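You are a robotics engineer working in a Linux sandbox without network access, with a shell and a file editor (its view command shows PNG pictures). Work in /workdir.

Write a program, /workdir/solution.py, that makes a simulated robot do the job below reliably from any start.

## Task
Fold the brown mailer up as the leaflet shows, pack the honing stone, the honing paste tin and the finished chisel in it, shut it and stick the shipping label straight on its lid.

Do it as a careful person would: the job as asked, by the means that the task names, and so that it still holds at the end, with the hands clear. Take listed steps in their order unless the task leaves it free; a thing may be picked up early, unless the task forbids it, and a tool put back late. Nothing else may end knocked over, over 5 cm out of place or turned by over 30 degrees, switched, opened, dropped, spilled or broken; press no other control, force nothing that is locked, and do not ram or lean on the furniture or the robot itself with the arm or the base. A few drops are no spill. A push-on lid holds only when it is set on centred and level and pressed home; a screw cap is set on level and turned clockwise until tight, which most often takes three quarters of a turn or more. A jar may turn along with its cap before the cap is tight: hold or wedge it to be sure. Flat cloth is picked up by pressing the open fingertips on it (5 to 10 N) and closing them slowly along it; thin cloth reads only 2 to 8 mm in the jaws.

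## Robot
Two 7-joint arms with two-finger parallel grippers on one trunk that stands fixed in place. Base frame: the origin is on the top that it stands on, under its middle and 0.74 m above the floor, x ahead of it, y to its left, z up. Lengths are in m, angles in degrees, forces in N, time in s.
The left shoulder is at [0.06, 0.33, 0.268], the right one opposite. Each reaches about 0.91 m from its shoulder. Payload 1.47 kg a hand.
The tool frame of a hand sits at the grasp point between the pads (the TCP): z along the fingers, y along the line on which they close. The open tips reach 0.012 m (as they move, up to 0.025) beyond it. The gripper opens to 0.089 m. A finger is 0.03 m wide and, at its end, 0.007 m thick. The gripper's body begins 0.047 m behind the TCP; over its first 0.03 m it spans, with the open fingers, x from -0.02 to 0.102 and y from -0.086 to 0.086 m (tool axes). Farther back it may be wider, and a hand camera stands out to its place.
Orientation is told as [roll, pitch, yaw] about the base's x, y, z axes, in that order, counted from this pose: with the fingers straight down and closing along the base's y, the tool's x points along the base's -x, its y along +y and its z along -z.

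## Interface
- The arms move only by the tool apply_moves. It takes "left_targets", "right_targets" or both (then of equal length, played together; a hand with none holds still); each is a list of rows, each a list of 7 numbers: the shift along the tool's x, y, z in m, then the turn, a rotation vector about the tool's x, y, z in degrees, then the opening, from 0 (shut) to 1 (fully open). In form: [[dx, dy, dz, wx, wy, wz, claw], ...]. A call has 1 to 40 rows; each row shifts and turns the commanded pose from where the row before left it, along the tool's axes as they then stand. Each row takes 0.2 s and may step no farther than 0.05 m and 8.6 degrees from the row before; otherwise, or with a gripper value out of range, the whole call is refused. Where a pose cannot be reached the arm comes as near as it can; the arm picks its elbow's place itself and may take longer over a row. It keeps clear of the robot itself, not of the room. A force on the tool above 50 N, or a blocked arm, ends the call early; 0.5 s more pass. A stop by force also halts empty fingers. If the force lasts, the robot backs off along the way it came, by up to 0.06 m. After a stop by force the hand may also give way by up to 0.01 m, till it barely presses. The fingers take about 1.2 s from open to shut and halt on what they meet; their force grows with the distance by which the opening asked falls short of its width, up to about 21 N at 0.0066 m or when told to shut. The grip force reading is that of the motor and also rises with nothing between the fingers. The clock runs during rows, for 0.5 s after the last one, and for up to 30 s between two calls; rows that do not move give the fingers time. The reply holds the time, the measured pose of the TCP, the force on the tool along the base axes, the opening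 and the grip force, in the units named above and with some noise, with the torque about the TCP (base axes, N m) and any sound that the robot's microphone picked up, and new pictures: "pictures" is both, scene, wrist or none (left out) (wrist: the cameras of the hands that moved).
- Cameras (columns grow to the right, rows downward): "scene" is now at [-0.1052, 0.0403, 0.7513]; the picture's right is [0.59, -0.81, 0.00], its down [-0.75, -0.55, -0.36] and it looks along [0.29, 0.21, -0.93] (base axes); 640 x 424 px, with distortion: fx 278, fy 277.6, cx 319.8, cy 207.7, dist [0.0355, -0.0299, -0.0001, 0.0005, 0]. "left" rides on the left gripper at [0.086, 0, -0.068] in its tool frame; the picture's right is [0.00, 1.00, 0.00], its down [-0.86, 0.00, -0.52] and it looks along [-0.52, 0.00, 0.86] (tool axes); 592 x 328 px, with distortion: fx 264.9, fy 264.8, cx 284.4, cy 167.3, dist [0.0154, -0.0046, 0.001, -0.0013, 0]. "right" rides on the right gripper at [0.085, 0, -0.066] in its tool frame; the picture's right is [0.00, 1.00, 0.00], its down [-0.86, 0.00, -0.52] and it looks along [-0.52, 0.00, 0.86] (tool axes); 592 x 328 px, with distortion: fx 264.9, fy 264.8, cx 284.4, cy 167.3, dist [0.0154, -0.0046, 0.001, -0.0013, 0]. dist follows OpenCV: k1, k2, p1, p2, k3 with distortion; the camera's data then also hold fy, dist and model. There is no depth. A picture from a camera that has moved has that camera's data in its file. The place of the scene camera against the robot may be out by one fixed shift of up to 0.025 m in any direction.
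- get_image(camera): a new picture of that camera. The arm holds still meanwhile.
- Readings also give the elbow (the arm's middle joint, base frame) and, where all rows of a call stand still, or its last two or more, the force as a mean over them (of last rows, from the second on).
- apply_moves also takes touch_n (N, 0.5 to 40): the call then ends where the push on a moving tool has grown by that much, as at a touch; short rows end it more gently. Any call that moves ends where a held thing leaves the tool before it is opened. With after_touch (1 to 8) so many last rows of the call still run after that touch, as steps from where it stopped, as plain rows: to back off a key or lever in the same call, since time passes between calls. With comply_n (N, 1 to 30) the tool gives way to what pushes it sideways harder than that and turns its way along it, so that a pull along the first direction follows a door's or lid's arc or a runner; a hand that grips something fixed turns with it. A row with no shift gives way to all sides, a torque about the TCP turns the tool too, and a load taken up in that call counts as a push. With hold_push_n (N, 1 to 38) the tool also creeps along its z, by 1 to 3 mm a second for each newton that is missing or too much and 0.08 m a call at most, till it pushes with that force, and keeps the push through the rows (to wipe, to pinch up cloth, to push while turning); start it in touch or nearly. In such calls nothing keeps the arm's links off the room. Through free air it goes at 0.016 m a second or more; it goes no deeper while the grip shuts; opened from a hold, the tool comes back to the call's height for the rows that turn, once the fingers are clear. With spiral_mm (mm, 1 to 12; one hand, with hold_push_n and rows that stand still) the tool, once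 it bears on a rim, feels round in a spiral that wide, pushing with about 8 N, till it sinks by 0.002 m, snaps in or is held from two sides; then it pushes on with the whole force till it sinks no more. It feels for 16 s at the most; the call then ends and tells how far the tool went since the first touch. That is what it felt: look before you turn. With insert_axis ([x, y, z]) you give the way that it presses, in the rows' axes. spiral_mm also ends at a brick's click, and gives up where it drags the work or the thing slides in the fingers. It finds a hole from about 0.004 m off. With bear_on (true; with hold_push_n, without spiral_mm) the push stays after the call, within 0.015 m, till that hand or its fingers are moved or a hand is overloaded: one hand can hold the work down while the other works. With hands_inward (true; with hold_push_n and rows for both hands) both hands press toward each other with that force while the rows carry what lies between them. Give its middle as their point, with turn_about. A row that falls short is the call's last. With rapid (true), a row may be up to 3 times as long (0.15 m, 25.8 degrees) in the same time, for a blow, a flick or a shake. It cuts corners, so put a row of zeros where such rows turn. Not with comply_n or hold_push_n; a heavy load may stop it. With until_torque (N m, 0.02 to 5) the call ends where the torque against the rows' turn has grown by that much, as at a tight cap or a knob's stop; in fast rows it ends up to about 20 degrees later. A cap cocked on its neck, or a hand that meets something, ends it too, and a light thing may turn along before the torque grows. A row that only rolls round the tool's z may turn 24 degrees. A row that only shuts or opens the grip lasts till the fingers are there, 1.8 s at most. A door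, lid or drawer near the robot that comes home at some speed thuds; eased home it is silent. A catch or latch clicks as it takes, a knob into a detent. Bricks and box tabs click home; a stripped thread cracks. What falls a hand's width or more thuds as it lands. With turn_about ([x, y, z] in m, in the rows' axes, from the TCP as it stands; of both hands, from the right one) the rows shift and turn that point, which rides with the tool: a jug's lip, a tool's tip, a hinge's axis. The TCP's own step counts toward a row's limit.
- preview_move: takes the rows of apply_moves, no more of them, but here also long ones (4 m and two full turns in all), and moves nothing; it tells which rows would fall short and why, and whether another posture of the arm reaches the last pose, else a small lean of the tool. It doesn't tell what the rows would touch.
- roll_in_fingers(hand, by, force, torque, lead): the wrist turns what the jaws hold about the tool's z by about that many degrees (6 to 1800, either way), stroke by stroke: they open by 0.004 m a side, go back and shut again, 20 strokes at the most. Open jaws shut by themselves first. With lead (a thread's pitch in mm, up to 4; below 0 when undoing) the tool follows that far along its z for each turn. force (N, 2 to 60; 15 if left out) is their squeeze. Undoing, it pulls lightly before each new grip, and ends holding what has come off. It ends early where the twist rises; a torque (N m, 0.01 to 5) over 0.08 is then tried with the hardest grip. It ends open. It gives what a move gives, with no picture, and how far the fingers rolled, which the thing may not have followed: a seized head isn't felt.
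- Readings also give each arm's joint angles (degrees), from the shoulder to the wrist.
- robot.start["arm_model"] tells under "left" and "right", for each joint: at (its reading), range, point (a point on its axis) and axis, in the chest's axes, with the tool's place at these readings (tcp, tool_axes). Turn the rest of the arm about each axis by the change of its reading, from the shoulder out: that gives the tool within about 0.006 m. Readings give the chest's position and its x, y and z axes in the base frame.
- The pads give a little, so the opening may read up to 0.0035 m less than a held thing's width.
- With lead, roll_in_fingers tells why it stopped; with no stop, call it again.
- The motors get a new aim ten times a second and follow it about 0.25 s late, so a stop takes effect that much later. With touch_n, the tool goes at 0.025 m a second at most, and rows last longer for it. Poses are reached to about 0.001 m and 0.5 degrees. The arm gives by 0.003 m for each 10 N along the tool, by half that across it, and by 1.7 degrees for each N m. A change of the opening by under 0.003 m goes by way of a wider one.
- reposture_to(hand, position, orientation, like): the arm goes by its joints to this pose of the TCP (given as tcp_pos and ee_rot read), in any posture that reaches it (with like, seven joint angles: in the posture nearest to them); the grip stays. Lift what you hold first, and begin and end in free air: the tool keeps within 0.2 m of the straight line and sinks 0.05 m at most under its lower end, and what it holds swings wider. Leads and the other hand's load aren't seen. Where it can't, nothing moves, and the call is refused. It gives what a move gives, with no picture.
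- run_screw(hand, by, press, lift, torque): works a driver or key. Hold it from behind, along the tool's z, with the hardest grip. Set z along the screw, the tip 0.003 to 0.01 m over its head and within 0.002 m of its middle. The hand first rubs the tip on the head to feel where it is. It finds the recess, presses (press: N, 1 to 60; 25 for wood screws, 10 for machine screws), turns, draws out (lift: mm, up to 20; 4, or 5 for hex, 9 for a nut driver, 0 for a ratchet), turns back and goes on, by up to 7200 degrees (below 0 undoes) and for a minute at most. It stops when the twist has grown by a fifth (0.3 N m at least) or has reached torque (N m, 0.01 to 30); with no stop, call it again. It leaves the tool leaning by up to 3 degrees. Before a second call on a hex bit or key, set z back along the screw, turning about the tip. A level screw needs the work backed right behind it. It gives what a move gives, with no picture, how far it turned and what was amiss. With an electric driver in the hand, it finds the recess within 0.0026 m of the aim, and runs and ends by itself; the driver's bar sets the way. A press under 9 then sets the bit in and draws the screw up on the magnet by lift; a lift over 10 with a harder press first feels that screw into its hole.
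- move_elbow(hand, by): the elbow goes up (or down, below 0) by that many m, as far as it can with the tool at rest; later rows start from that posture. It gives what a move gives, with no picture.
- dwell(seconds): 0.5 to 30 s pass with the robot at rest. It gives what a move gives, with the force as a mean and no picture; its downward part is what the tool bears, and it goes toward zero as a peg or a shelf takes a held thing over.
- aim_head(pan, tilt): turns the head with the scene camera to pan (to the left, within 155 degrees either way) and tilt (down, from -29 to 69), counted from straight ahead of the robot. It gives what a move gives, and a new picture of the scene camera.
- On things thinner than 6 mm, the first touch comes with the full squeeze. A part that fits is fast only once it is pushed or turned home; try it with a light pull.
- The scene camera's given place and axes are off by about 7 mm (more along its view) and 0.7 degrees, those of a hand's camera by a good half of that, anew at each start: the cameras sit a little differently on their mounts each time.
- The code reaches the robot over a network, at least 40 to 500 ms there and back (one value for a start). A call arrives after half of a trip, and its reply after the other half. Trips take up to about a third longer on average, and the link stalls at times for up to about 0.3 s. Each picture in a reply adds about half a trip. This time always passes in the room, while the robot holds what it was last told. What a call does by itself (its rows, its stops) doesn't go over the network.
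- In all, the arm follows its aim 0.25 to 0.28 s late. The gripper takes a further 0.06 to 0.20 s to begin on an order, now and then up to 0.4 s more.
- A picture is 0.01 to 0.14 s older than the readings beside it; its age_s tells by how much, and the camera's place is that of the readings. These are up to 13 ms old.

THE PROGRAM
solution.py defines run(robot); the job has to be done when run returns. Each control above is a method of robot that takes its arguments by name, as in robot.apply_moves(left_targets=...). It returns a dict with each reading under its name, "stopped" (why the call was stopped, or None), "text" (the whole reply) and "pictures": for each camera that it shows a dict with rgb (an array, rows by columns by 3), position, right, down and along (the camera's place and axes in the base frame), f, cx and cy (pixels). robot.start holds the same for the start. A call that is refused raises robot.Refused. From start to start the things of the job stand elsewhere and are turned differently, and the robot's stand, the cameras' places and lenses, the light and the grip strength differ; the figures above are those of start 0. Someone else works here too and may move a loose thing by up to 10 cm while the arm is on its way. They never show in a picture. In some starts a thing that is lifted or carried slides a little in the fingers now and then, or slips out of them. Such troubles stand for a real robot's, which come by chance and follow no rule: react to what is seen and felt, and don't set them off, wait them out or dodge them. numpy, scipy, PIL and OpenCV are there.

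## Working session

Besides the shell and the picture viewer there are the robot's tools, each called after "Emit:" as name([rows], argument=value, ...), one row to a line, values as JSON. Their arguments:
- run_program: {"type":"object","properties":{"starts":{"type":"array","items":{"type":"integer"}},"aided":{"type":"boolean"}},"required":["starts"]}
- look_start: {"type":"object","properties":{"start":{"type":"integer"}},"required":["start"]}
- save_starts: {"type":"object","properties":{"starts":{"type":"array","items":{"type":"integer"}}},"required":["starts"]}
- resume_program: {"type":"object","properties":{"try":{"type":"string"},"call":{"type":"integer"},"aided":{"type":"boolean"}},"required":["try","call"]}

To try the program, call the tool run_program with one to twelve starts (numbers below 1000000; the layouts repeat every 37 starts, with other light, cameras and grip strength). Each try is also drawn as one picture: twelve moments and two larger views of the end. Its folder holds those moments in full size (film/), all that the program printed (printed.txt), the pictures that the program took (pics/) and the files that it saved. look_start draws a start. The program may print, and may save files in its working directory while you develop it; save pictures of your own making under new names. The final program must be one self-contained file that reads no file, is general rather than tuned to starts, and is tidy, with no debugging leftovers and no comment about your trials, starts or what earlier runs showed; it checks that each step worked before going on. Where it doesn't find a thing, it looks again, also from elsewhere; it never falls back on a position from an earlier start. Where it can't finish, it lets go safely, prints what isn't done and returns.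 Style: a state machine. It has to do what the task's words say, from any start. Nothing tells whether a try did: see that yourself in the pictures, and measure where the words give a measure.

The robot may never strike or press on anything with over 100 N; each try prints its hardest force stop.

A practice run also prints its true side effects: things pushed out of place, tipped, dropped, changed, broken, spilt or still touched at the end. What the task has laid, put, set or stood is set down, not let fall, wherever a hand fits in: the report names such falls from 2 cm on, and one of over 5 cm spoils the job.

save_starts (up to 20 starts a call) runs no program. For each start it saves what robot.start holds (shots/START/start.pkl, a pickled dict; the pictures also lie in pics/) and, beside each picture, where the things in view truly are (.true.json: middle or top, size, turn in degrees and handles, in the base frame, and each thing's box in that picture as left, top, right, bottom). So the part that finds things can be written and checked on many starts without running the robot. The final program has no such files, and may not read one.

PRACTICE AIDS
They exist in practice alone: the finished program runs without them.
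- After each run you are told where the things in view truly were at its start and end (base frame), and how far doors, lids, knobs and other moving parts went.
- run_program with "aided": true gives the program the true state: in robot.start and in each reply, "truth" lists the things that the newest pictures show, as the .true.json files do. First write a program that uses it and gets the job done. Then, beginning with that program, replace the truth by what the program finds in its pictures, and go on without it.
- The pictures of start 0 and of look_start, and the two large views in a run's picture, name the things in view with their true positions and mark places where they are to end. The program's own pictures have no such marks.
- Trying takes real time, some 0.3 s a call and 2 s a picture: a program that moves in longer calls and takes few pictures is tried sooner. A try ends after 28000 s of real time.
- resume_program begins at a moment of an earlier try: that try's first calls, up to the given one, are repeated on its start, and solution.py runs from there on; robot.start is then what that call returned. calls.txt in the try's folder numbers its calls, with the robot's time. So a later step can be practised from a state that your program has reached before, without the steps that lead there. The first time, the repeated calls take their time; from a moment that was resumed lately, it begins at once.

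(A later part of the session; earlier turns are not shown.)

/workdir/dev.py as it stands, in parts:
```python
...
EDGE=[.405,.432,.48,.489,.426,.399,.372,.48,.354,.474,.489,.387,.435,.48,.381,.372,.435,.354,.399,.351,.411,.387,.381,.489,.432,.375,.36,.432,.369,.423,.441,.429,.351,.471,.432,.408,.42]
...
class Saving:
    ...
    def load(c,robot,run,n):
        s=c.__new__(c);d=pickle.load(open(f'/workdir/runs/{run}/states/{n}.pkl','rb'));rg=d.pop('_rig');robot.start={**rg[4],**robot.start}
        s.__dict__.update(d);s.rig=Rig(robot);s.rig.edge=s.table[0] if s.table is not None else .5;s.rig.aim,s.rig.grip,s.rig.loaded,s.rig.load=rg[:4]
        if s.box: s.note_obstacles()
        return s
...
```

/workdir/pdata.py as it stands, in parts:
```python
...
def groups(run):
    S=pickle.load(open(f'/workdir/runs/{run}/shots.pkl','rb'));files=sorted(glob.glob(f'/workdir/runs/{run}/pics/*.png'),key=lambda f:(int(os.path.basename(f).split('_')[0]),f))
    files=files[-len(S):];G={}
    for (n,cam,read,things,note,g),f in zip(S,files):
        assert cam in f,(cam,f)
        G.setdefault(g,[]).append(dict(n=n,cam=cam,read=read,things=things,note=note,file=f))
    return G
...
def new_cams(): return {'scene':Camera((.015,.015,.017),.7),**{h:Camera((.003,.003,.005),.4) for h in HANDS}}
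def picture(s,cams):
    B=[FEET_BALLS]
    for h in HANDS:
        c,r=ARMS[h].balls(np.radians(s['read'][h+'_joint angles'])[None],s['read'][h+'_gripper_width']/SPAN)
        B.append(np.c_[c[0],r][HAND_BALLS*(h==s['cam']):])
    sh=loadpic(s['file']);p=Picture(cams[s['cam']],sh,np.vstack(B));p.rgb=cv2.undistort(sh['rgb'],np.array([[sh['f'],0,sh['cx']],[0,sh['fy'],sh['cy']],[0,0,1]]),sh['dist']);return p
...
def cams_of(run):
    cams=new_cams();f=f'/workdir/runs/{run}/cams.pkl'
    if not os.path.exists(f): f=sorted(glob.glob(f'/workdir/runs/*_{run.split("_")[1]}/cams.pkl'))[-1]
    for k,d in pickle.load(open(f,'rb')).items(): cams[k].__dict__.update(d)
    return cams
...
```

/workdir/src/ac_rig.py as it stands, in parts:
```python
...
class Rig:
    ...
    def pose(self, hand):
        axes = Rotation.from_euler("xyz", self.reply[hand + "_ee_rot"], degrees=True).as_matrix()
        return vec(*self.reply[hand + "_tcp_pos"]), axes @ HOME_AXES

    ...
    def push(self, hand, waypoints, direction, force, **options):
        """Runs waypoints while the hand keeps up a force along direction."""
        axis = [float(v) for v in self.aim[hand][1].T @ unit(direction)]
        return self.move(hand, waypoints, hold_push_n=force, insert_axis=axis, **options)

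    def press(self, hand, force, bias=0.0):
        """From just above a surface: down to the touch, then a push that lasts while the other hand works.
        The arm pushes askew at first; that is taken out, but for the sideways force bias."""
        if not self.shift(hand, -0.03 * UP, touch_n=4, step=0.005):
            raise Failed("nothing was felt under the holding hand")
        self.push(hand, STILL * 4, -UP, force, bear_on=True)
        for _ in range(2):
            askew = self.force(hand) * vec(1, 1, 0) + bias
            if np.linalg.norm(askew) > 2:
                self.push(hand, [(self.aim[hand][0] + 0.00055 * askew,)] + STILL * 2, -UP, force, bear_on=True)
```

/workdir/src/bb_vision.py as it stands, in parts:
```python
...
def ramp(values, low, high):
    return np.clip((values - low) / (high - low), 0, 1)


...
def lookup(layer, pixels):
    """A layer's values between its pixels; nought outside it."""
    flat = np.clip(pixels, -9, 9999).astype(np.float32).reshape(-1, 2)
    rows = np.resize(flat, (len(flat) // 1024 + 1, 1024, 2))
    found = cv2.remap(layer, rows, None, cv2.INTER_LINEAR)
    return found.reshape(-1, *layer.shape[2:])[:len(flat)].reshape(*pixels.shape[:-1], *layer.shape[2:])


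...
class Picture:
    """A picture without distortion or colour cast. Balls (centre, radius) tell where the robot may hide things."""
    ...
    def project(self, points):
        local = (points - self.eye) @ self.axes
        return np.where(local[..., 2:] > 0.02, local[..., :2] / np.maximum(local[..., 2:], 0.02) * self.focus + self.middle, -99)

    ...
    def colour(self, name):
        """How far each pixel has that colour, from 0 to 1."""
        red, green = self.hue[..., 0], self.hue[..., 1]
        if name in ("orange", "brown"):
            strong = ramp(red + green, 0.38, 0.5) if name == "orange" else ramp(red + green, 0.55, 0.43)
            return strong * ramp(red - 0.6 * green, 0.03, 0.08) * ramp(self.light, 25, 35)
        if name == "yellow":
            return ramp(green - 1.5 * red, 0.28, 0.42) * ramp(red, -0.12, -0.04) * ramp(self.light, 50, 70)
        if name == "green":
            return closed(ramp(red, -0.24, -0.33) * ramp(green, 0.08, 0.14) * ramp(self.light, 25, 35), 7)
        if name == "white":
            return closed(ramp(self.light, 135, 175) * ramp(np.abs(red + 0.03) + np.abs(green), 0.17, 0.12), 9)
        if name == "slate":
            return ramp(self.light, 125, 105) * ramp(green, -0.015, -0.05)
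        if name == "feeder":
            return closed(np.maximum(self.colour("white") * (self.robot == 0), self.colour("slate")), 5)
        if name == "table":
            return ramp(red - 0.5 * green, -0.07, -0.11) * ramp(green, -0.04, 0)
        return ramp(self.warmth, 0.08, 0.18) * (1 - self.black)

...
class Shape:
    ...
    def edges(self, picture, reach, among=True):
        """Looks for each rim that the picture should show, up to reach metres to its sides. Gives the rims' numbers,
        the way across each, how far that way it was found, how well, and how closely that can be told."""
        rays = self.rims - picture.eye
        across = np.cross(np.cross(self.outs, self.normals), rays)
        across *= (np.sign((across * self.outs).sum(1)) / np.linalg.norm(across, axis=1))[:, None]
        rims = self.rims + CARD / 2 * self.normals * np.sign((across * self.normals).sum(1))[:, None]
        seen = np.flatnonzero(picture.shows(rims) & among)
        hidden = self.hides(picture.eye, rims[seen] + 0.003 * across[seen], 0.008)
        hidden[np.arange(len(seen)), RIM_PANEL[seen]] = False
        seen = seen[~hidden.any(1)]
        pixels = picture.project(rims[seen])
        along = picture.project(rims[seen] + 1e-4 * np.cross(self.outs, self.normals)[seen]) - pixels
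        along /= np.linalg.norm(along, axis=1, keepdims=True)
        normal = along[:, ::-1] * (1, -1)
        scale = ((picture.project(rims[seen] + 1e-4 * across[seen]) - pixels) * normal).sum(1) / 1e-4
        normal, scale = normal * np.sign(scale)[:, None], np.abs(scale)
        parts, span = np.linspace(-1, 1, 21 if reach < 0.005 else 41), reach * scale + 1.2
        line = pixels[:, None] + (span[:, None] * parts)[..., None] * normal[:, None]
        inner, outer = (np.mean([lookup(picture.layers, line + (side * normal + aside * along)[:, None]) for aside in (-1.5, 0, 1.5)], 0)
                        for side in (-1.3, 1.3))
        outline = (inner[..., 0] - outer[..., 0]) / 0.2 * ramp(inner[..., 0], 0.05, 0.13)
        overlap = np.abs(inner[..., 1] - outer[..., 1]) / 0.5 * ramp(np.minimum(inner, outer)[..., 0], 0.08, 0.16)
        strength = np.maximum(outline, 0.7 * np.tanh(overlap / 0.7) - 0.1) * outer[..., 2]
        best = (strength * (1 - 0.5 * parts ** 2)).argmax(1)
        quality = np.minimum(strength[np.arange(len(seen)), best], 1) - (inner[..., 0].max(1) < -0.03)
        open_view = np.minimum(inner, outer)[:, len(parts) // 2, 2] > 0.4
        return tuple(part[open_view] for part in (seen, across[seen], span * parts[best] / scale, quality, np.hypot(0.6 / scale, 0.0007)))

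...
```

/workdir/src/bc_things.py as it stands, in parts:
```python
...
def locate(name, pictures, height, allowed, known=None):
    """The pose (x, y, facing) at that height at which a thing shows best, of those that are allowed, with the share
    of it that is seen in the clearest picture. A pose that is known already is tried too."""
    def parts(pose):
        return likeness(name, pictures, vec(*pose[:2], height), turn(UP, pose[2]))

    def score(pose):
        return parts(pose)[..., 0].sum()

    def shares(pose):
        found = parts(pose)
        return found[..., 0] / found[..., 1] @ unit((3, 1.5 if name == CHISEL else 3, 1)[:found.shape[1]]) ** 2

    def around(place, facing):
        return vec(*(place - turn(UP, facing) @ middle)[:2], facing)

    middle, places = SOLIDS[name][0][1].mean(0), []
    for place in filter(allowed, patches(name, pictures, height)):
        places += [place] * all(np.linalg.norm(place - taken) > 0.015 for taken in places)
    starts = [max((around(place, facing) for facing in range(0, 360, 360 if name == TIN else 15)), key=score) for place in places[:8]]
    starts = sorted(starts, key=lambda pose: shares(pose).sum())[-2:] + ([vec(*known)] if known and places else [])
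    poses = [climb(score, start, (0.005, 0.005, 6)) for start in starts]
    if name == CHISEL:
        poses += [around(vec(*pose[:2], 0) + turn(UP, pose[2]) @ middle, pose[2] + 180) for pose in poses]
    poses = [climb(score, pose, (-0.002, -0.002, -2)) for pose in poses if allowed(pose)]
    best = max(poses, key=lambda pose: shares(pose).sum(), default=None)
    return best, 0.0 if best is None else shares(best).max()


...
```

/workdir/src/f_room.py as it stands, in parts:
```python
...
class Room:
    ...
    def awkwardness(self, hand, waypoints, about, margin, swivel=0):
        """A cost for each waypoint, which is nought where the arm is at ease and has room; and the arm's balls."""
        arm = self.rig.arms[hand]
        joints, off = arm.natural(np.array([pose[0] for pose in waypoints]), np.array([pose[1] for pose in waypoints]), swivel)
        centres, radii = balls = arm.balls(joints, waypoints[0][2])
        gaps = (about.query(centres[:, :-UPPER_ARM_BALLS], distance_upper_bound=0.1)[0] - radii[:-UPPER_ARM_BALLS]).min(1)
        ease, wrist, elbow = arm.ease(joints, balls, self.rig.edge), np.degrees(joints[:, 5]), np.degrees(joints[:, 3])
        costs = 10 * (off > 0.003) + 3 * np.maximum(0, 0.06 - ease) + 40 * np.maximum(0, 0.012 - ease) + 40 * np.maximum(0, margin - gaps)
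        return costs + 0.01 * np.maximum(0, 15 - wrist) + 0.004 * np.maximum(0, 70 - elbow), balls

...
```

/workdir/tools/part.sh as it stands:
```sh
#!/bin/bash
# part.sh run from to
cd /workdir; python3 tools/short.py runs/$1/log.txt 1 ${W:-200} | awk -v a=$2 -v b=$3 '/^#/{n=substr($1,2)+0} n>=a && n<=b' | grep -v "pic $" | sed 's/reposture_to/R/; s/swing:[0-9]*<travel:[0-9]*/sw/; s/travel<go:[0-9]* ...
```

```bash
cd /workdir; grep -E "^(STEP|trouble)" runs/069_start12/log.txt | cut -c1-70 | tail -22 | tr '\n' ';'; n=$(grep "STEP ('fold_side'" runs/069_start12/log.txt | head -1 | awk '{print $NF}'); W=330 tools/part.sh 069_start12 $((n-2)) $((n+36)) | grep -v SPOT | cut -c1-300
```

```text
STEP ('survey',) after call 0;STEP ('shift_aside', 'finished chisel') after call 22;STEP ('raise_front_wall',) after call 39;STEP ('start_back_wall',) after call 77;STEP ('crease_front_wall',) after call 101;STEP ('raise_back_wall',) after call 126;STEP ('fold_ears', 1) after call 143;STEP ('fold_ears', -1) after call 167;STEP ('fold_side', 1) after call 200;trouble: a side would not roll in;STEP ('fold_ears', 1) after call 237;STEP ('fold_ears', 1) after call 269;STEP ('fold_ears', 1) after call 278;STEP ('fold_side', 1) after call 287;trouble: a side would not roll in;LOOK 31 2.7s (-1.0,-1.0,-0.0) {-fe: 93,back: 52}
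STEP (fold_side,1) after call 200
#201 446s set_grip<let_go:20 l[446.8 118.8 49.7] w36.2 {-front ear=87} 
#202 448s withdraw:135<let_go:22 l[447.5 145.7 112.4] 
#203 451s sw R l[490.9 240.7 307.4] F1.5,0.3,-0.3 {lid=10} 
#204 453s sw R r[491.4 -78.3 308.5] 
LOOK 32 1.6s (-0.8,-0.3,0.2) {}
#208 459s sw R r[319.5 -23.1 145] 
#209 461s tr r[318.9 -24 102.9] w28.9 
#210 463s grasp:60<take_back_ear:136 r[331.9 -22.5 63.7] 
#211 465s set_grip<grasp:62 r[331.9 -22.9 63.3] w2.5 {-back ear=90} 
#212 467s take_back_ear:137<fold_side:158 r[362.8 -23.2 49.9] F-1.8,-2.7,7 w3.3 {back=86} box(383 83 2 2 0) 
LOOK 33 3.0s (-1.3,0.2,0.1) {back: 84}
#216 476s sw R l[386.7 350 71.2] 
#217 478s tr l[387.3 348.9 39.9] w0.1 
#218 480s fold_side:167<act:109 r[363.3 -31.4 49.8] F0.9,0.4,4.0 {-outer=10} box(383 82 20 2 10) 
#219 482s fold_side:168<act:109 l[387.7 319.3 38.4] {-back ear=89} 
#220 484s fold_side:169<act:109 l[388.7 328 39.4] r[363.7 -22.3 49.9] F-0.8,-1.9,6 {+inner=6 -outer=1 +wall top=7 +outer=12} box(384 84 3 1 1) 
#221 487s fold_side:174<act:109 l[394.1 213.5 126] F1.1,3.6,2.1 w26.0 r[363.7 -22.7 50] F-1.4,-2.4,5.0 {-back ear=91 +lid wing=92 +outer=88} box(388 81 2 -1 0) 
LOOK 34 3.9s (-1.2,0.4,0.1) {+o: 88,+t: 7,+i: 5}
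#225 497s fold_side:178<act:109 l[403.5 176.1 74.7] F-1.3,1.5,5 w60.1 r[363.2 -24.3 50.2] F0.1,-2.2,2.8 {+wall top=29 -back ear=95 +inner=21 +outer=85 +lid wing=161} box(394 75 2 -4 0) row 12 (left hand): the held thing left the tool
#226 502s fold_side:178<act:109 l[402.9 173.7 45.2] F0.9,3.1,4.9 w41.8 {+outer=87 +wall top=91 +inner=16 +lid wing=139} row 15 (left hand): touch
WHERE [fold_side:179] 
trouble: a side would not roll in
#227 505s set_grip<let_go:20 l[403.7 173.6 46.4] F-0.1,2.1,3.9 w68.2 {+outer=90 +wall top=96 +inner=14 +lid wing=136} 
#228 507s withdraw:135<let_go:22 l[402.3 176.2 121.4] w64.4 {-back ear=93 +lid wing=109 +inner=11 +wall top=81 +outer=82} box(390 77 2 -2 0) 
#229 508s set_grip<let_go:20 r[363.8 -25.1 49.8] w28.7 {+inner=8 +wall top=53 +lid wing=86 +outer=51} 
#230 510s withdraw:135<let_go:22 r[380.6 -26.1 116] 
#231 511s travel<stand_by:36 l[401 175.6 183.2] {lid=7} 
#232 513s sw R l[492.1 241.5 307.6] {back=65} 
#233 515s travel<stand_by:36 r[391.2 -24.9 145] 
#234 516s sw R r[491.2 -77.7 307.4] 
```

```bash
cd /workdir; W=300 tools/part.sh 069_start8 86 112 | grep -v SPOT | cut -c1-220;  n=$(grep "STEP ('fold_side'" runs/069_start8/log.txt | head -1 | awk '{print $NF}'); W=330 tools/part.sh 069_start8 $((n-1)) $((n+34)) | grep -v SPOT | cut -c1-300
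```

```text
LOOK 15 1.7s (-0.3,0.7,0.1) {}
#89 183s sw R r[355.2 -48.3 66.8] {lid=10} 
#90 184s tr r[354.3 -48.9 37.6] 
#91 185s press<hold_down:69 r[354.9 -47.7 25.1] row 5 (right hand): touch
#92 187s push<press:276 r[354.5 -47.5 23.8] F-6,-5,19 
#93 188s push<press:280 r[354.4 -47.6 23.8] F1.6,1.8,17 
#94 189s push<press:280 r[354.4 -47.6 23.8] F-0.4,-1.1,19 
LOOK 16 1.7s (-0.8,0.7,0.1) {}
#98 193s sw R l[465.8 170.4 94.1] 
#99 196s tr l[465.7 78.5 42.7] w0.0 
#100 199s crease_front_wall:96<act:109 l[366.8 65 67.2] F6,0.7,3.1 r[353.2 -47.1 23.9] F-3.0,0.1,18 {-front ear=-2 front=137 +front ear=-2} box(319 149 2 9 0) 
#101 201s push<crease_front_wall:101 l[363.2 64.3 62.8] F3.6,4.9,15 {-front ear=-10 front=143 +front ear=-10} 
#102 202s push<crease_front_wall:101 l[360.6 63.6 58] F1.6,5,25 {-front ear=-22 front=148 +front ear=-22} 
#103 204s push<crease_front_wall:101 l[358.4 63 54.6] F2.1,8,30 {-front ear=-35 front=152 +front ear=-35} 
#104 205s push<crease_front_wall:101 l[354.9 62.5 47.4] F2.4,5,30 {-front ear=-60 front=160 +front ear=-60} 
#105 208s crease_front_wall:102<act:109 l[416.3 74.9 55] {-front ear=-31 front=89 +front ear=-31} 
#106 209s withdraw:135<let_go:22 l[415.9 76.8 114.9] 
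#107 211s sw R l[435.3 310.7 306.9] 
LOOK 17 2.6s (-0.9,0.8,0.0) {front: 89,+fe: -32,-fe: -31}
WHERE [crease_front_wall:104,look:88,look:72] 
trouble: the mailer has moved under the holding hand
#111 215s withdraw:135<let_go:22 r[354.6 -83.6 55.7] 
#112 219s sw R r[422.3 -10.1 307.2] 
LOOK 34 5.8s (-0.6,-1.0,-0.3) {-fe: 88,back: 48}
STEP (fold_side,1) after call 220
#221 403s set_grip<let_go:20 l[393.5 199.7 48.7] w36.1 box(332 162 2 0 0) 
#222 404s withdraw:135<let_go:22 l[392.5 226.1 111.2] F0.4,1.4,0.9 
#223 406s sw R l[436.1 320.4 307.7] 
#224 408s sw R r[436.4 0.8 308.2] 
LOOK 35 1.7s ( 0.2,0.2,0.1) {}
#228 412s sw R r[261.9 57 130.1] 
#229 414s tr r[261.4 56.6 99.3] w28.6 
#230 416s grasp:60<take_back_ear:136 r[274.8 57 61.1] 
#231 418s set_grip<grasp:62 r[274.8 56.9 60.9] w2.6 
#232 420s take_back_ear:137<fold_side:158 r[308.7 56.4 48.2] {-back ear=88 back=84} box(329 163 2 2 0) 
LOOK 36 3.2s (-0.4,0.7,0.1) {back: 83}
#236 428s sw R l[332.7 430.8 71.3] 
#237 429s tr l[330.9 431.2 41.8] w0.0 
#238 431s fold_side:167<act:109 r[308.9 48 47.8] F-1.1,1.7,2.5 {-outer=10} box(329 162 19 2 9) 
#239 432s fold_side:168<act:109 l[332.9 399.9 36.7] 
#240 435s fold_side:169<act:109 l[333.6 407.1 38.3] F-0.2,1.6,-0.4 r[308.1 56 48] w3.3 {+inner=6 +wall top=7 +outer=12} box(330 163 2 1 0) 
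#241 438s fold_side:174<act:109 l[338.9 291 127.6] F0.9,3.2,0.6 w26.6 r[307.6 55.3 48.1] F-0.4,-3.1,1.5 {-back ear=91 +lid wing=92 +outer=88 +front ear=89} box(333 159 2 -1 0) 
LOOK 37 3.0s (-0.3,0.8,0.1) +fe:85/89 +w:57/92 {+o: 89,+t: 5,+i: 6}
#245 448s fold_side:178<act:109 l[350.1 254.1 44.8] F0.9,4.2,13 w41.2 {-back ear=95 +wall top=90 +inner=21 +lid wing=138} box(340 155 2 -4 0) 
#246 450s fold_side:181<act:109 l[349.5 260.8 43.9] F-1.9,-10,12 r[309.6 59.2 49.2] F2.8,4.6,-0.2 {-back ear=93 +wall top=92 +inner=27 +lid wing=136} box(340 160 2 -3 0) 
#247 452s push<fold_side:186 l[349.5 260.8 43.9] F-3.1,-7,12 
#248 454s push<fold_side:186 l[349.4 262.5 44.3] F-4.3,-12,13 r[310.1 60.4 50] F2.9,8,0.8 box(340 162 2 -3 1) 
#249 456s push<fold_side:186 l[349.3 266.1 44.4] F-3.7,-16,14 r[311.2 62.2 51] F6,12,0.0 w3.7 {-back ear=91} box(341 164 3 -3 1) 
WHERE [fold_side:188] 
trouble: the tabs of a side did not reach their slots
#250 463s set_grip<let_go:20 l[349.1 261.9 48.5] F-2.9,-1.2,1.1 w33.8 {+wall top=88 -back ear=93 +inner=21 +lid wing=121} box(338 158 2 -3 0) 
#251 464s withdraw:135<let_go:22 l[347.8 274.4 109.2] w32.6 {-back ear=90 +wall top=78 +inner=16 +lid wing=96 +outer=80} box(331 162 2 0 0) row 2 (left hand): the held thing left the tool
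#252 465s withdraw:135<let_go:22 l[346.8 262.4 123.3] {+lid wing=94} 
#253 466s set_grip<let_go:20 r[307.2 56.5 48.1] w28.7 {+inner=13 +wall top=59 +front ear=86 +outer=58 +lid wing=82} 
#254 468s withdraw:135<let_go:22 r[326.5 56.8 116.4] 
```

```bash
cd /workdir; cat > /tmp/t.py <<'E'
import sys;sys.path.insert(0,'/workdir')
from pdata import *
ims=[]
for run in sorted(os.path.basename(r) for r in glob.glob('runs/069_*')):
    cams=cams_of(run);P=[picture(s,cams) for g,S in groups(run).items() for s in S if s['note'][0]=='survey' and g<=7][:9]
    xs, ys = np.arange(0.1, 0.62, 0.004), np.arange(-1.1, 1.1, 0.004)
    grid = np.stack(np.meshgrid(xs, ys, [0.0]), -1)[:, :, 0]
    g=np.max([lookup(p.colour("table").astype(np.float32), p.project(grid)) for p in P], 0)
    c=np.max([lookup(p.colour("card").astype(np.float32), p.project(grid)) for p in P[:1]], 0)
    ims.append((np.dstack([c*0,g,c*.6])*255).astype(np.uint8)[::-1]);print(run,len(P),EDGE[int(run.split('start')[1])])
cv2.imwrite('v/a.png',np.hstack(ims))
E
python3 /tmp/t.py;  W=250 tools/part.sh 069_start26 140 165 | grep -v SPOT | cut -c1-250
```

```text
069_start0 9 0.405
069_start12 9 0.435
069_start19 9 0.351
069_start26 9 0.36
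069_start5 8 0.399
069_start8 9 0.354
LOOK 23 1.8s ( 0.3,0.3,-0.0) {front: 90,+fe: -33,-fe: -32}
STEP (raise_back_wall,) after call 142
LOOK 24 1.9s ( 0.3,0.3,-0.0) {}
#146 261s sw R l[66.1 155.2 154.3] 
#147 263s tr l[66.7 6 80.7] F2.2,3.8,6 {tuck flap=24 lid=13 back=9} left hand out of reach,approached as far as the arm can: row 6 (row 6: the arm would meet the robots body; short by 0.039 m and 0.0 degrees)
WHERE [raise_back_wall:110,reach:54,go:44,travel:160,move:122,together:118] 
trouble: a move ended early: out of reach
#148 264s withdraw:135<let_go:22 l[66.7 5.6 80.6] F2.0,2.6,6 r[300.4 -115.2 53.9] {back=16} box(285 120 9 4 7) 
#149 266s travel<stand_by:36 l[66.5 166.6 157.1] {tuck flap=9 lid=11} box(290 118 7 1 5) 
#150 269s sw R l[405.1 279.7 307.6] 
#151 270s travel<stand_by:36 r[300.4 -115.7 70.3] 
#152 273s sw R r[405.3 -39.4 307.7] 
LOOK 25 2.1s (-0.1,0.1,0.0) {}
STEP (start_back_wall,) after call 155
#156 279s sw R l[350.3 178.6 126.4] 
#157 280s tr l[351.8 180.6 95.2] w36.2 
#158 282s grasp:60<start_back_wall:64 l[351.6 180 55.4] 
#159 284s set_grip<grasp:62 l[351.5 180.1 55.3] w2.8 {front=85} 
#160 285s start_back_wall:65<act:109 l[373.8 180 51.1] F-1.6,0.2,-0.4 {front=60 back=17} box(295 117 7 1 5) 
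LOOK 26 2.0s ( 1.1,-0.1,-0.2) front:67/60 back:12/17 {front: 67}
#164 290s carry:74<bring:95 l[442.8 221.4 50.7] box(364 160 7 0 5) 
```

View /workdir/v/a.png

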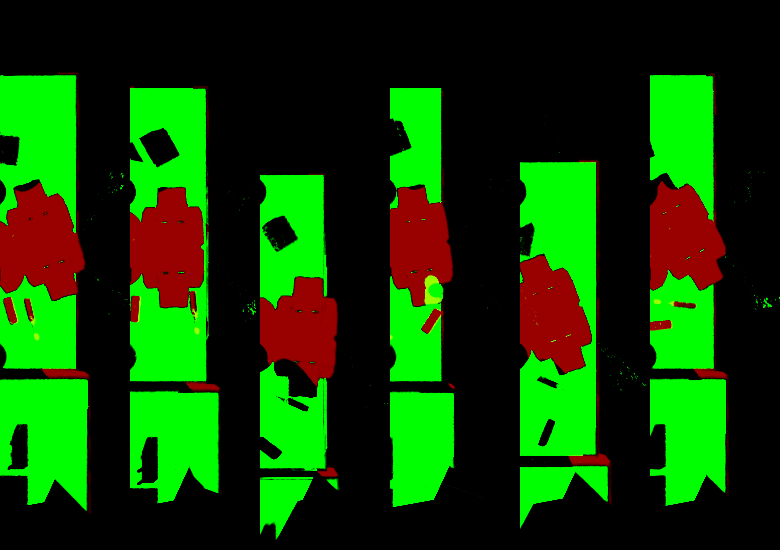

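```bash
cd /workdir; cat > /tmp/t2.py <<'E'
import sys;sys.path.insert(0,'/workdir')
from pdata import *
out=[];ims=[]
for n in range(37):
    st=pickle.load(open(f'shots/{n}/start.pkl','rb'));cams=new_cams()
    P=[Picture(cams[c],sh,FEET_BALLS) for c,sh in st['pictures'].items()]
    xs, ys = np.arange(0.1, 0.62, 0.004), np.arange(-1.1, 1.1, 0.004)
    grid = np.stack(np.meshgrid(xs, ys, [0.0]), -1)[:, :, 0]
    g=np.max([lookup(p.colour("table").astype(np.float32), p.project(grid)) for p in P], 0)>.5
    g=ndimage.binary_opening(g,np.ones((3,3)))
    far=(xs*g).max(1);sel=far[(ys>-.35)&(ys<.38)]
    out.append(round(np.percentile(sel,92)+.012,3))
print(out);print([round(a-b,2) for a,b in zip(out,EDGE)])
E
python3 /tmp/t2.py; cat tools/fake.py
```

```text
[np.float64(0.628), np.float64(0.428), np.float64(0.472), np.float64(0.484), np.float64(0.428), np.float64(0.412), np.float64(0.628), np.float64(0.628), np.float64(0.364), np.float64(0.468), np.float64(0.484), np.float64(0.628), np.float64(0.432), np.float64(0.48), np.float64(0.628), np.float64(0.628), np.float64(0.432), np.float64(0.364), np.float64(0.392), np.float64(0.356), np.float64(0.408), np.float64(0.388), np.float64(0.628), np.float64(0.484), np.float64(0.428), np.float64(0.372), np.float64(0.628), np.float64(0.628), np.float64(0.628), np.float64(0.42), np.float64(0.628), np.float64(0.424), np.float64(0.364), np.float64(0.464), np.float64(0.628), np.float64(0.412), np.float64(0.628)]
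[np.float64(0.22), np.float64(-0.0), np.float64(-0.01), np.float64(-0.01), np.float64(0.0), np.float64(0.01), np.float64(0.26), np.float64(0.15), np.float64(0.01), np.float64(-0.01), np.float64(-0.01), np.float64(0.24), np.float64(-0.0), np.float64(0.0), np.float64(0.25), np.float64(0.26), np.float64(-0.0), np.float64(0.01), np.float64(-0.01), np.float64(0.01), np.float64(-0.0), np.float64(0.0), np.float64(0.25), np.float64(-0.01), np.float64(-0.0), np.float64(-0.0), np.float64(0.27), np.float64(0.2), np.float64(0.26), np.float64(-0.0), np.float64(0.19), np.float64(-0.01), np.float64(0.01), np.float64(-0.01), np.float64(0.2), np.float64(0.0), np.float64(0.21)]
"""kinematic stand-in for the robot: checks routes and plans on all layouts"""
import sys;sys.path.insert(0,'/workdir');sys.path.insert(0,'/workdir/tools')
import os;os.environ['OMP_NUM_THREADS']='1';os.environ['OPENBLAS_NUM_THREADS']='1'
from dev import *
import json,traceback
def truth(s):
    T={}
    for f in sorted(glob.glob(f'/workdir/shots/{s}/pics/*.true.json')):
        d=json.load(open(f))
        for t in (d if isinstance(d,list) else d.get('things',d)): T[t['name']]=t
    T.setdefault(TIN,dict(name=TIN,centre=(.3,-.55,.009),yaw=0));T.setdefault(CHISEL,dict(name=CHISEL,centre=(.3,-.55,.009),yaw=0))
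    return T
LAB={1:(.15,.5,0),2:(.1,.55,10),7:(.2,.55,-10),8:(.08,.52,0),34:(.1,.55,20)}
class Fake:
    def __init__(s,n):
        s.start=pickle.load(open(f'/workdir/shots/{n}/start.pkl','rb'));s.arm={h:Arm(h,s.start) for h in HANDS};s.q={h:np.radians(s.start[h+'_joint angles']) for h in HANDS}
        s.cmd={h:tuple(a[0] for a in s.arm[h].chain(s.q[h][None])[:2]) for h in HANDS};s.w={h:.089 for h in HANDS};s.t=0;s.n=0;s.start={**s.start,**s.rep(),'pictures':None};s.worst=[1,1]
    def rep(s,stopped=None):
        r={'stopped':stopped,'text':''};s.n+=1
        for h in HANDS:
            p,R=s.cmd[h];r.update({h+'_tcp_pos':p,h+'_ee_rot':Rotation.from_matrix(R@HOME_AXES.T).as_euler('xyz',degrees=True),h+'_gripper_width':s.w[h],h+'_wrist_force':[0,0,0],h+'_joint angles':np.degrees(s.q[h])})
        return r
    def apply_moves(s,**k):
        names=[];fr=sys._getframe(1);L={}
        while fr: names.append(fr.f_code.co_name);L[names[-1]]=fr.f_locals;fr=fr.f_back
        part=1;stop=None
        if 'touch_n' in k:
            if 'press' in names: part=.6
            elif 'pry' in names: part=.8 if 'floor' not in L['pry'] else 0.01
            elif 'press_label' in names: part=.7
            elif 'set_down' in names: part=.93
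        for h in HANDS:
            rows=k.get(h+'_targets')
            if not rows: continue
            s.t+=.2*len(rows)*(1 if 'touch_n' not in k else 1.5)/(2 if len(k.get(other(h)+'_targets',[])) else 1)+.8
            if part<1: rows=rows[:int(len(rows)*part)];stop='changed by as much as was asked'
            P=[];p,R=s.cmd[h]
            for r in rows:
                assert np.linalg.norm(r[:3])<=.05 and np.linalg.norm(r[3:6])<=8.6 and 0<=r[6]<=1,(r,names)
                p=p+R@r[:3];R=R@Rotation.from_rotvec(np.radians(r[3:6])).as_matrix();P.append((p,R));s.w[h]=max(r[6]*SPAN,.003)
                if r[6]==0 and 'take' in names: s.w[h]=SIZES[L['take']['name']][1]
            if P: s.q[h]=s.arm[h].follow(s.q[h][None],P)[0][0,-1];s.cmd[h]=P[-1]
        return s.rep(stop)
    Refused=KeyError
    def move_elbow(s,hand,by):
        q=s.arm[hand].natural(s.cmd[hand][0][None],s.cmd[hand][1][None])[0][0];print('   elbow',np.degrees(s.q[hand]).round(),np.degrees(q).round());s.q[hand]=q;s.t+=2;return s.rep()
    def reposture_to(s,hand,position,orientation,like):
        q=np.radians(like);s.t+=.6+np.abs(np.degrees(q-s.q[hand])).max()/45;s.q[hand]=q;s.cmd[hand]=(vec(*position),Rotation.from_euler('xyz',orientation,degrees=True).as_matrix()@HOME_AXES);s.swings=getattr(s,'swings',0)+1;return s.rep()
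Fake.__module__="fake"
class Dry(Job):
    MOST_TRIES=3
    def begin(s,name):
        s.steps.append(name);s.tries[name]-=1;pickle.dump(s,open(f'/tmp/fake_{s.n}.pkl','wb'));s.tries[name]+=1
    def look(s,expected=None):
        if expected: s.box=s.box.folded(expected)
        s.note_obstacles();return s.box
    def snap(s,*n): return []
    def slip(s,*a): return vec(0,0,0),0,True
    def find(s,name,hand):
        if name in s.packed: s.packed[name]=vec(-.043,-.04,0)
        if name in s.items and s.is_rolled(1) and (np.abs(s.box.local(s.items[name].centre)[:2])<(.055,.095)).all(): s.packed[name]=s.box.local(s.items.pop(name).centre)
        s.note_obstacles();return True
    def spot_laid_label(s): s.label=(s.box.at(*LABEL_SPOT,LID_TOP),s.box.facing);return True
    def attempt(s,action,*a):
        try: action(*a);return True
        except Failed as e: print('   ',s.n,s.steps[-1],e,[f.name+':'+str(f.lineno) for f in traceback.extract_tb(sys.exc_info()[2])][1:4],getattr(s.rig,'why',''));raise SystemExit
    def survey(s):
        T=truth(s.n);rig=s.rig;s.table=table_of(s.n);rig.edge=s.table[0];b=T['brown mailer'];s.box=Mailer(b['centre'],b['yaw']-90);s.items={k:item_of(T[k]) for k in ITEMS}
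        t=T.get('shipping label');s.label=s.feeder=(vec(*t['centre']),t['yaw']-90) if t else (vec(*LAB[s.n][:2],.075),LAB[s.n][2])
        rig.keep_off(np.array([(x,y,.09) for x in np.arange(0,.5,.04) for y in np.arange(-.8,.8,.04)]))
        for hand in sorted(HANDS,key=lambda h:-side_of(h)*rig.pose(h)[0][1]): rig.travel(hand,parked(hand))
        for hand in HANDS:
            k=side_of(hand);c=s.box.at(-.04,0)
            for b,d,sl in ((-25,.36,40),(100,.36,25),(40,.3,25)):
                try: rig.travel(hand,view(c,b*k,d,sl))
                except Failed as e: print('view',s.n,hand,b)
            s.go(hand,parked(hand))
        s.stand_by(*HANDS)
        t=time.process_time();import hashlib;key='/tmp/plan_%d_%s.pkl'%(s.n,hashlib.md5((open('/workdir/src/f_room.py').read()+open('/workdir/src/c_paths.py').read()+open('/workdir/src/ab_arm.py').read()).encode()).hexdigest())
        if os.path.exists(key): s.__dict__.update(pickle.load(open(key,'rb')))
        else: s.plan_places();pickle.dump({k:getattr(s,k) for k in 'places costs zones feeder_tree label_side front_side base_lean'.split()},open(key,'wb'))
        if '-q' not in sys.argv: print(s.n,f'{time.process_time()-t:.0f}s',s.front_side,s.base_lean,s.label_side,plan_text(s),flush=True)
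        if '-p' in sys.argv: raise SystemExit
def one(n):
    f=Fake(n);j=Dry(f);j.n=n;j.steps=[];t=time.process_time()
    if '-r' in sys.argv: j=pickle.load(open(f'/tmp/fake_{n}.pkl','rb'));f=j.rig.robot
    try: j.run();print('    ok',n,f'{f.t:.0f}s robot, {time.process_time()-t:.0f}s cpu, swings',getattr(f,'swings',0),[x[1][-5:] for x in j.steps if x[0]=='shift_aside'],flush=True)
    except SystemExit: sys.stdout.flush()
    except Exception: print(n,traceback.format_exc()[-900:],flush=True)
Dry.__module__='fake';sys.modules['fake']=sys.modules[__name__]
if __name__=='__main__':
    import multiprocessing as mp
    ns=[int(a) for a in sys.argv[1:] if a[0]!='-'] or range(37)
    with mp.Pool(2) as p: p.map(one,ns,1)
```

```bash
cd /workdir; sed -i "s/for c,sh in st\['pictures'\].items()\]/for c,sh in st['pictures'].items() if c=='scene']/; s/^print(out).*/print([float(v) for v in out]);print([(n,float(round(a-b,2))) for n,(a,b) in enumerate(zip(out,EDGE)) if abs(a-b)>.025])/" /tmp/t2.py; python3 /tmp/t2.py; python3 - <<'E'
import sys;sys.path.insert(0,'/workdir/tools')
import json,glob
for n in range(37):
    for f in sorted(glob.glob(f'/workdir/shots/{n}/pics/*.true.json')):
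        d=json.load(open(f));d=d if isinstance(d,list) else d.get('things',d)
        b=[t for t in d if t['name']=='brown mailer']
        if b: print(n,[round(v,2) for v in b[0]['centre'][:2]],b[0]['yaw']-90,end='; ');break
E
```

```text
[0.4, 0.428, 0.472, 0.484, 0.428, 0.396, 0.368, 0.476, 0.352, 0.468, 0.484, 0.388, 0.432, 0.48, 0.38, 0.368, 0.432, 0.356, 0.392, 0.348, 0.404, 0.388, 0.376, 0.484, 0.428, 0.372, 0.312, 0.432, 0.362, 0.42, 0.44, 0.424, 0.348, 0.464, 0.428, 0.412, 0.416]
[(26, -0.05)]
0 [0.28, 0.14] 19.0; 1 [0.23, 0.09] 25.0; 2 [0.29, 0.18] -19.0; 3 [0.3, 0.2] 5.0; 4 [0.26, 0.14] -19.0; 5 [0.23, -0.16] 20.0; 6 [0.21, -0.17] -5.0; 7 [0.29, 0.17] -13.0; 8 [0.23, 0.17] 28.0; 9 [0.23, 0.01] -9.0; 10 [0.24, 0.02] 26.0; 11 [0.22, 0.13] 1.0; 12 [0.27, 0.11] 1.0; 13 [0.25, -0.26] -37.0; 14 [0.26, -0.18] 4.0; 15 [0.24, 0.2] -16.0; 16 [0.25, -0.15] -4.0; 17 [0.17, 0.08] 0.0; 18 [0.23, 0.06] -19.0; 19 [0.28, -0.25] -3.0; 20 [0.27, -0.0] -4.0; 21 [0.24, -0.3] -7.0; 22 [0.23, 0.16] -17.0; 23 [0.29, -0.21] 14.0; 24 [0.27, -0.12] -3.0; 25 [0.23, -0.13] 10.0; 26 [0.21, 0.12] 8.0; 27 [0.24, 0.03] -30.0; 28 [0.23, 0.13] -13.0; 29 [0.26, -0.11] -29.0; 30 [0.21, 0.04] 18.0; 31 [0.28, 0.08] 12.0; 32 [0.2, -0.19] -10.0; 33 [0.32, 0.12] 0.0; 34 [0.23, 0.2] 30.0; 35 [0.25, 0.04] 3.0; 36 [0.25, 0.22] 8.0; 
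```

```bash
cd /workdir; cat > /tmp/m.py <<'E'
import sys;sys.path.insert(0,'/workdir')
from pdata import *
run='069_start26';cams=cams_of(run);ims=[]
for g,S in groups(run).items():
    for s in S:
        if s['cam']!='scene' and g<8:
            p=picture(s,cams);uv=p.project(vec(-.014,0,.1))
            if 80<uv[0]<500 and 40<uv[1]<290:
                im=p.rgb[:,:,::-1].copy()
                for z in (0,.05,.1,.15,.2):
                    for q in p.project(np.array([(-.014+.055*cos(a),.055*sin(a),z) for a in range(0,360,10)])): cv2.circle(im,q.astype(int).tolist(),0,(0,0,255),-1)
                u,v=uv.astype(int);ims.append(cv2.resize(np.pad(im,((120,120),(120,120),(0,0)))[v+20:v+220,u+20:u+220],None,fx=2,fy=2,interpolation=cv2.INTER_CUBIC))
print(len(ims));cv2.imwrite('v/a.png',np.hstack(ims[:4]))
E
python3 /tmp/m.py
```

```text
2
```

View /workdir/v/a.png

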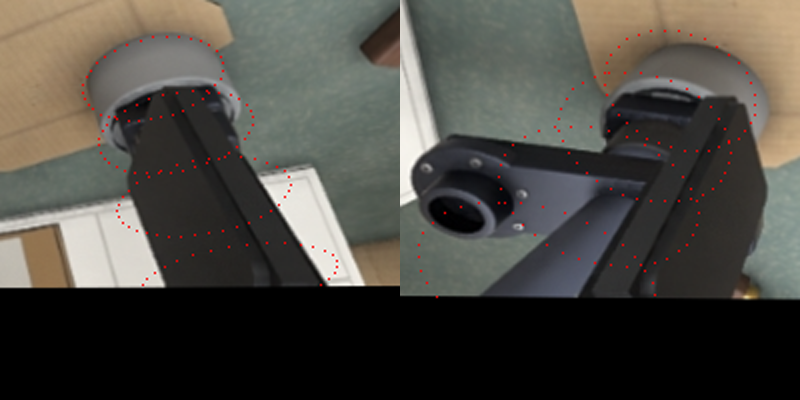

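```bash
cd /workdir; cat tools/sub.py; cat > /tmp/e.py <<'E'
import sys;sys.path.insert(0,'/workdir/tools')
from sub import sub
sub('src/ac_rig.py','''        self.push(hand, STILL * 4, -UP, force, bear_on=True)
        for _ in range(2):''','''        for part in (0.55, 1):
            self.push(hand, STILL * 3, -UP, part * force, bear_on=True)
        for _ in range(2):''')
sub('src/bb_vision.py','ramp(red - 0.6 * green, 0.03, 0.08) * ramp(self.light, 25, 35)','ramp(red - 0.65 * green, 0.015, 0.042) * ramp(self.light, 25, 35)')
sub('src/bb_vision.py','ramp(green - 1.5 * red, 0.28, 0.42) * ramp(red, -0.12, -0.04)','ramp(green - red, 0.21, 0.3) * ramp(red, -0.12, -0.04)')
sub('src/bb_vision.py','''        along /= np.linalg.norm(along, axis=1, keepdims=True)
''','''        along /= np.linalg.norm(along, axis=1, keepdims=True) + 1e-12
''')
sub('src/bb_vision.py','normal, scale = normal * np.sign(scale)[:, None], np.abs(scale)','normal, scale = normal * np.sign(scale)[:, None], np.maximum(np.abs(scale), 50)')
sub('src/bc_things.py','''    best = max(poses, key=lambda pose: shares(pose).sum(), default=None)
''','''    best = max(poses, key=lambda pose: shares(pose).sum() + (0.03 * cos(pose[2] - known[2]) if known else 0), default=None)
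''')
sub('src/f_room.py','+ 0.004 * np.maximum(0, 70 - elbow), balls','+ np.interp(elbow, (15, 45, 70), (1.5, 0.1, 0)), balls')
sub('dev.py','''YMIN=[''','''EDGE=[v+.006 for v in EDGE];EDGE[26]=.312
YMIN=[''')
E
python3 /tmp/e.py; cat /tmp/it.py | head -30
```

```text
def sub(f,a,b,n=1):
    f='/workdir/'+f
    s=open(f).read(); assert a in s,(f,a); open(f,'w').write(s.replace(a,b) if n==0 else s.replace(a,b,n))
import sys;sys.path.insert(0,'/workdir')
from pdata import *
def err(name,pose,t):
    d=(vec(*pose[:2])-t['centre'][:2])@turn(UP,t['yaw'])[:2,:2]*1e3
    return f"{d[0]:.0f},{d[1]:.0f}"+('' if name==TIN else f",{wrap(pose[2]-t['yaw']+90*(name in('feeder','label')),180 if name==STONE else 90 if name=='label' else 360):.0f}")
for run in sys.argv[1:]:
    cams=cams_of(run);G=groups(run);table=table_of(int(run.split('start')[1]))
    ok=lambda p:-.05<p[0]<table[0]+.01 and table[1]-.02<p[1]<table[2]+.02
    S=[g[0] for g in G if g[0]['note'][0]=='survey']
    if S:
        S+=G[len(S)];G=[S]+G[len(S)-2:];t=time.process_time();print(run,'table',table_bounds([picture(s,cams) for s in S],true_mailer(S[-3]['things'])),table,round(time.process_time()-t,1))
    for i,g in enumerate(G):
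        if i and i%5 and g[0]['note'][0]=='look': continue
        P=[picture(s,cams) for s in g];T={t['name']:t for s in g for t in s['things']};o=f"{i}{g[0]['note'][0][0]} ";t0=time.process_time()
        for name in ITEMS+('feeder','label'):
            t=T.get('shipping label' if name in('feeder','label') else name)
            if name=='label' and (not t or t['centre'][2]>.07): continue
            pose,sh=locate(name,P,{'feeder':.075,'label':.0645}.get(name,0),ok if name!="feeder" else lambda p:ok(p) and p[0]>.03 and trunk_gap(p[:2])>.04)
            o+=f"| {name[-5:]} {sh:.2f} "+('-' if pose is None else 'FALSE' if t is None else err(name,pose,t))+('' if t else '(unseen)')+' '
        print(o,f'{time.process_time()-t0:.1f}s')
```

```bash
cd /workdir; sed -i "s/'n'\*near/'n'*bool(near)/" tools/items.py; for r in runs/069_*; do echo $r $(stat -c %y $r/states/0.pkl | cut -c12-19) $(stat -c %y $r/log.txt | cut -c12-19) $(ls $r/pics/*.png | wc -l) $(wc -l < $r/calls.txt); done; grep -E "^LOOK" runs/069_start0/log.txt | awk '{s+=$3} END {print s}'; grep -E "^(STEP|LOOK)" runs/069_start0/log.txt | cut -c1-90 | grep -E "STEP|:[0-9-]+/" | tr '\n' ';' | cut -c1-2500
```

```text
runs/069_start0 01:48:52 02:33:07 188 532
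runs/069_start12 01:48:51 02:21:55 127 325
runs/069_start19 01:49:24 02:34:53 325 687
runs/069_start26 01:48:52 02:12:56 112 291
runs/069_start5 01:48:52 02:34:24 209 555
runs/069_start8 01:49:24 02:23:11 157 383
116.2
STEP ('survey',) after call 0;STEP ('raise_front_wall',) after call 22;STEP ('start_back_wall',) after call 58;STEP ('crease_front_wall',) after call 78;STEP ('raise_back_wall',) after call 104;STEP ('fold_ears', 1) after call 124;STEP ('fold_ears', -1) after call 152;LOOK 24 1.9s (-0.4, 0.4, 0.2) tuck:-3/1 {};LOOK 26 6.2s (-0.3,-0.7,-0.1) -w:14/1 {'-be': 91, 'back': 52};LOOK 27 3.0s ( 0.0,-0.4,-0.2) -w:9/1 {'-fe': 89, 'back': 53};STEP ('fold_side', 1) after call 181;LOOK 30 3.7s (-1.2, 0.3, 0.2) +fe:86/90 {'+o': 90, '+t': 7, '+i': 7};STEP ('fold_side', -1) after call 214;LOOK 33 2.9s (-0.8,-0.1,-0.1) +t:74/78 +i:106/102 -i:12/7 {'-o': 87, '-t': 10, '-i': 12};LOOK 34 1.7s (-0.9,-0.4, 0.2) +t:74/79 +i:106/102 {};STEP ('fold_wing', 1) after call 237;LOOK 35 1.6s (-0.3,-0.1, 0.4) +t:74/79 +i:106/102 {};LOOK 36 1.5s (-0.2, 0.0, 0.4) +t:74/79 +i:106/102 +w:4/0 {};LOOK 37 1.5s (-0.3,-0.2, 0.1) tuck:11/6 +t:74/79 +i:106/100 -be:87/91 {};LOOK 39 2.6s (-0.4,-0.7, 0.1) +t:74/80 -be:87/91 {'+w': 86, 'lid': -6};STEP ('fold_wing', -1) after call 281;LOOK 40 1.9s (-0.0,-0.3, 0.1) +t:73/80 +i:106/100 {};LOOK 41 1.9s ( 0.4,-0.9,-0.2) +t:74/80 +i:106/100 {};LOOK 42 1.6s (-0.2,-0.3,-0.2) +t:74/80 +i:106/100 {};LOOK 43 1.4s ( 0.5,-0.5,-0.0) +t:73/80 +i:106/100 {};STEP ('fold_tuck',) after call 333;STEP ('pack', 'honing stone') after call 360;STEP ('pack', 'honing paste tin') after call 382;STEP ('push_stone_back',) after call 405;STEP ('pack', 'finished chisel') after call 412;STEP ('shut',) after call 438;LOOK 65 0.5s ( 1.5, 0.1, 0.4) front:82/91 {};LOOK 66 5.9s ( 3.2, 0.4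,-0.3) front:96/91 back:83/88 tuck:74/85 {'back': 83, 'lid': 91, 't;STEP ('take_label',) after call 470;STEP ('lay_label',) after call 479;LOOK 68 0.6s ( 2.1,-0.1, 0.1) tuck:74/85 {};STEP ('press_label',) after call 496;LOOK 70 0.5s ( 1.9, 0.2, 0.0) lid:90/94 tuck:74/85 {};LOOK 72 0.6s ( 2.7, 0.4,-0.0) back:84/88 tuck:74/85 {};
```

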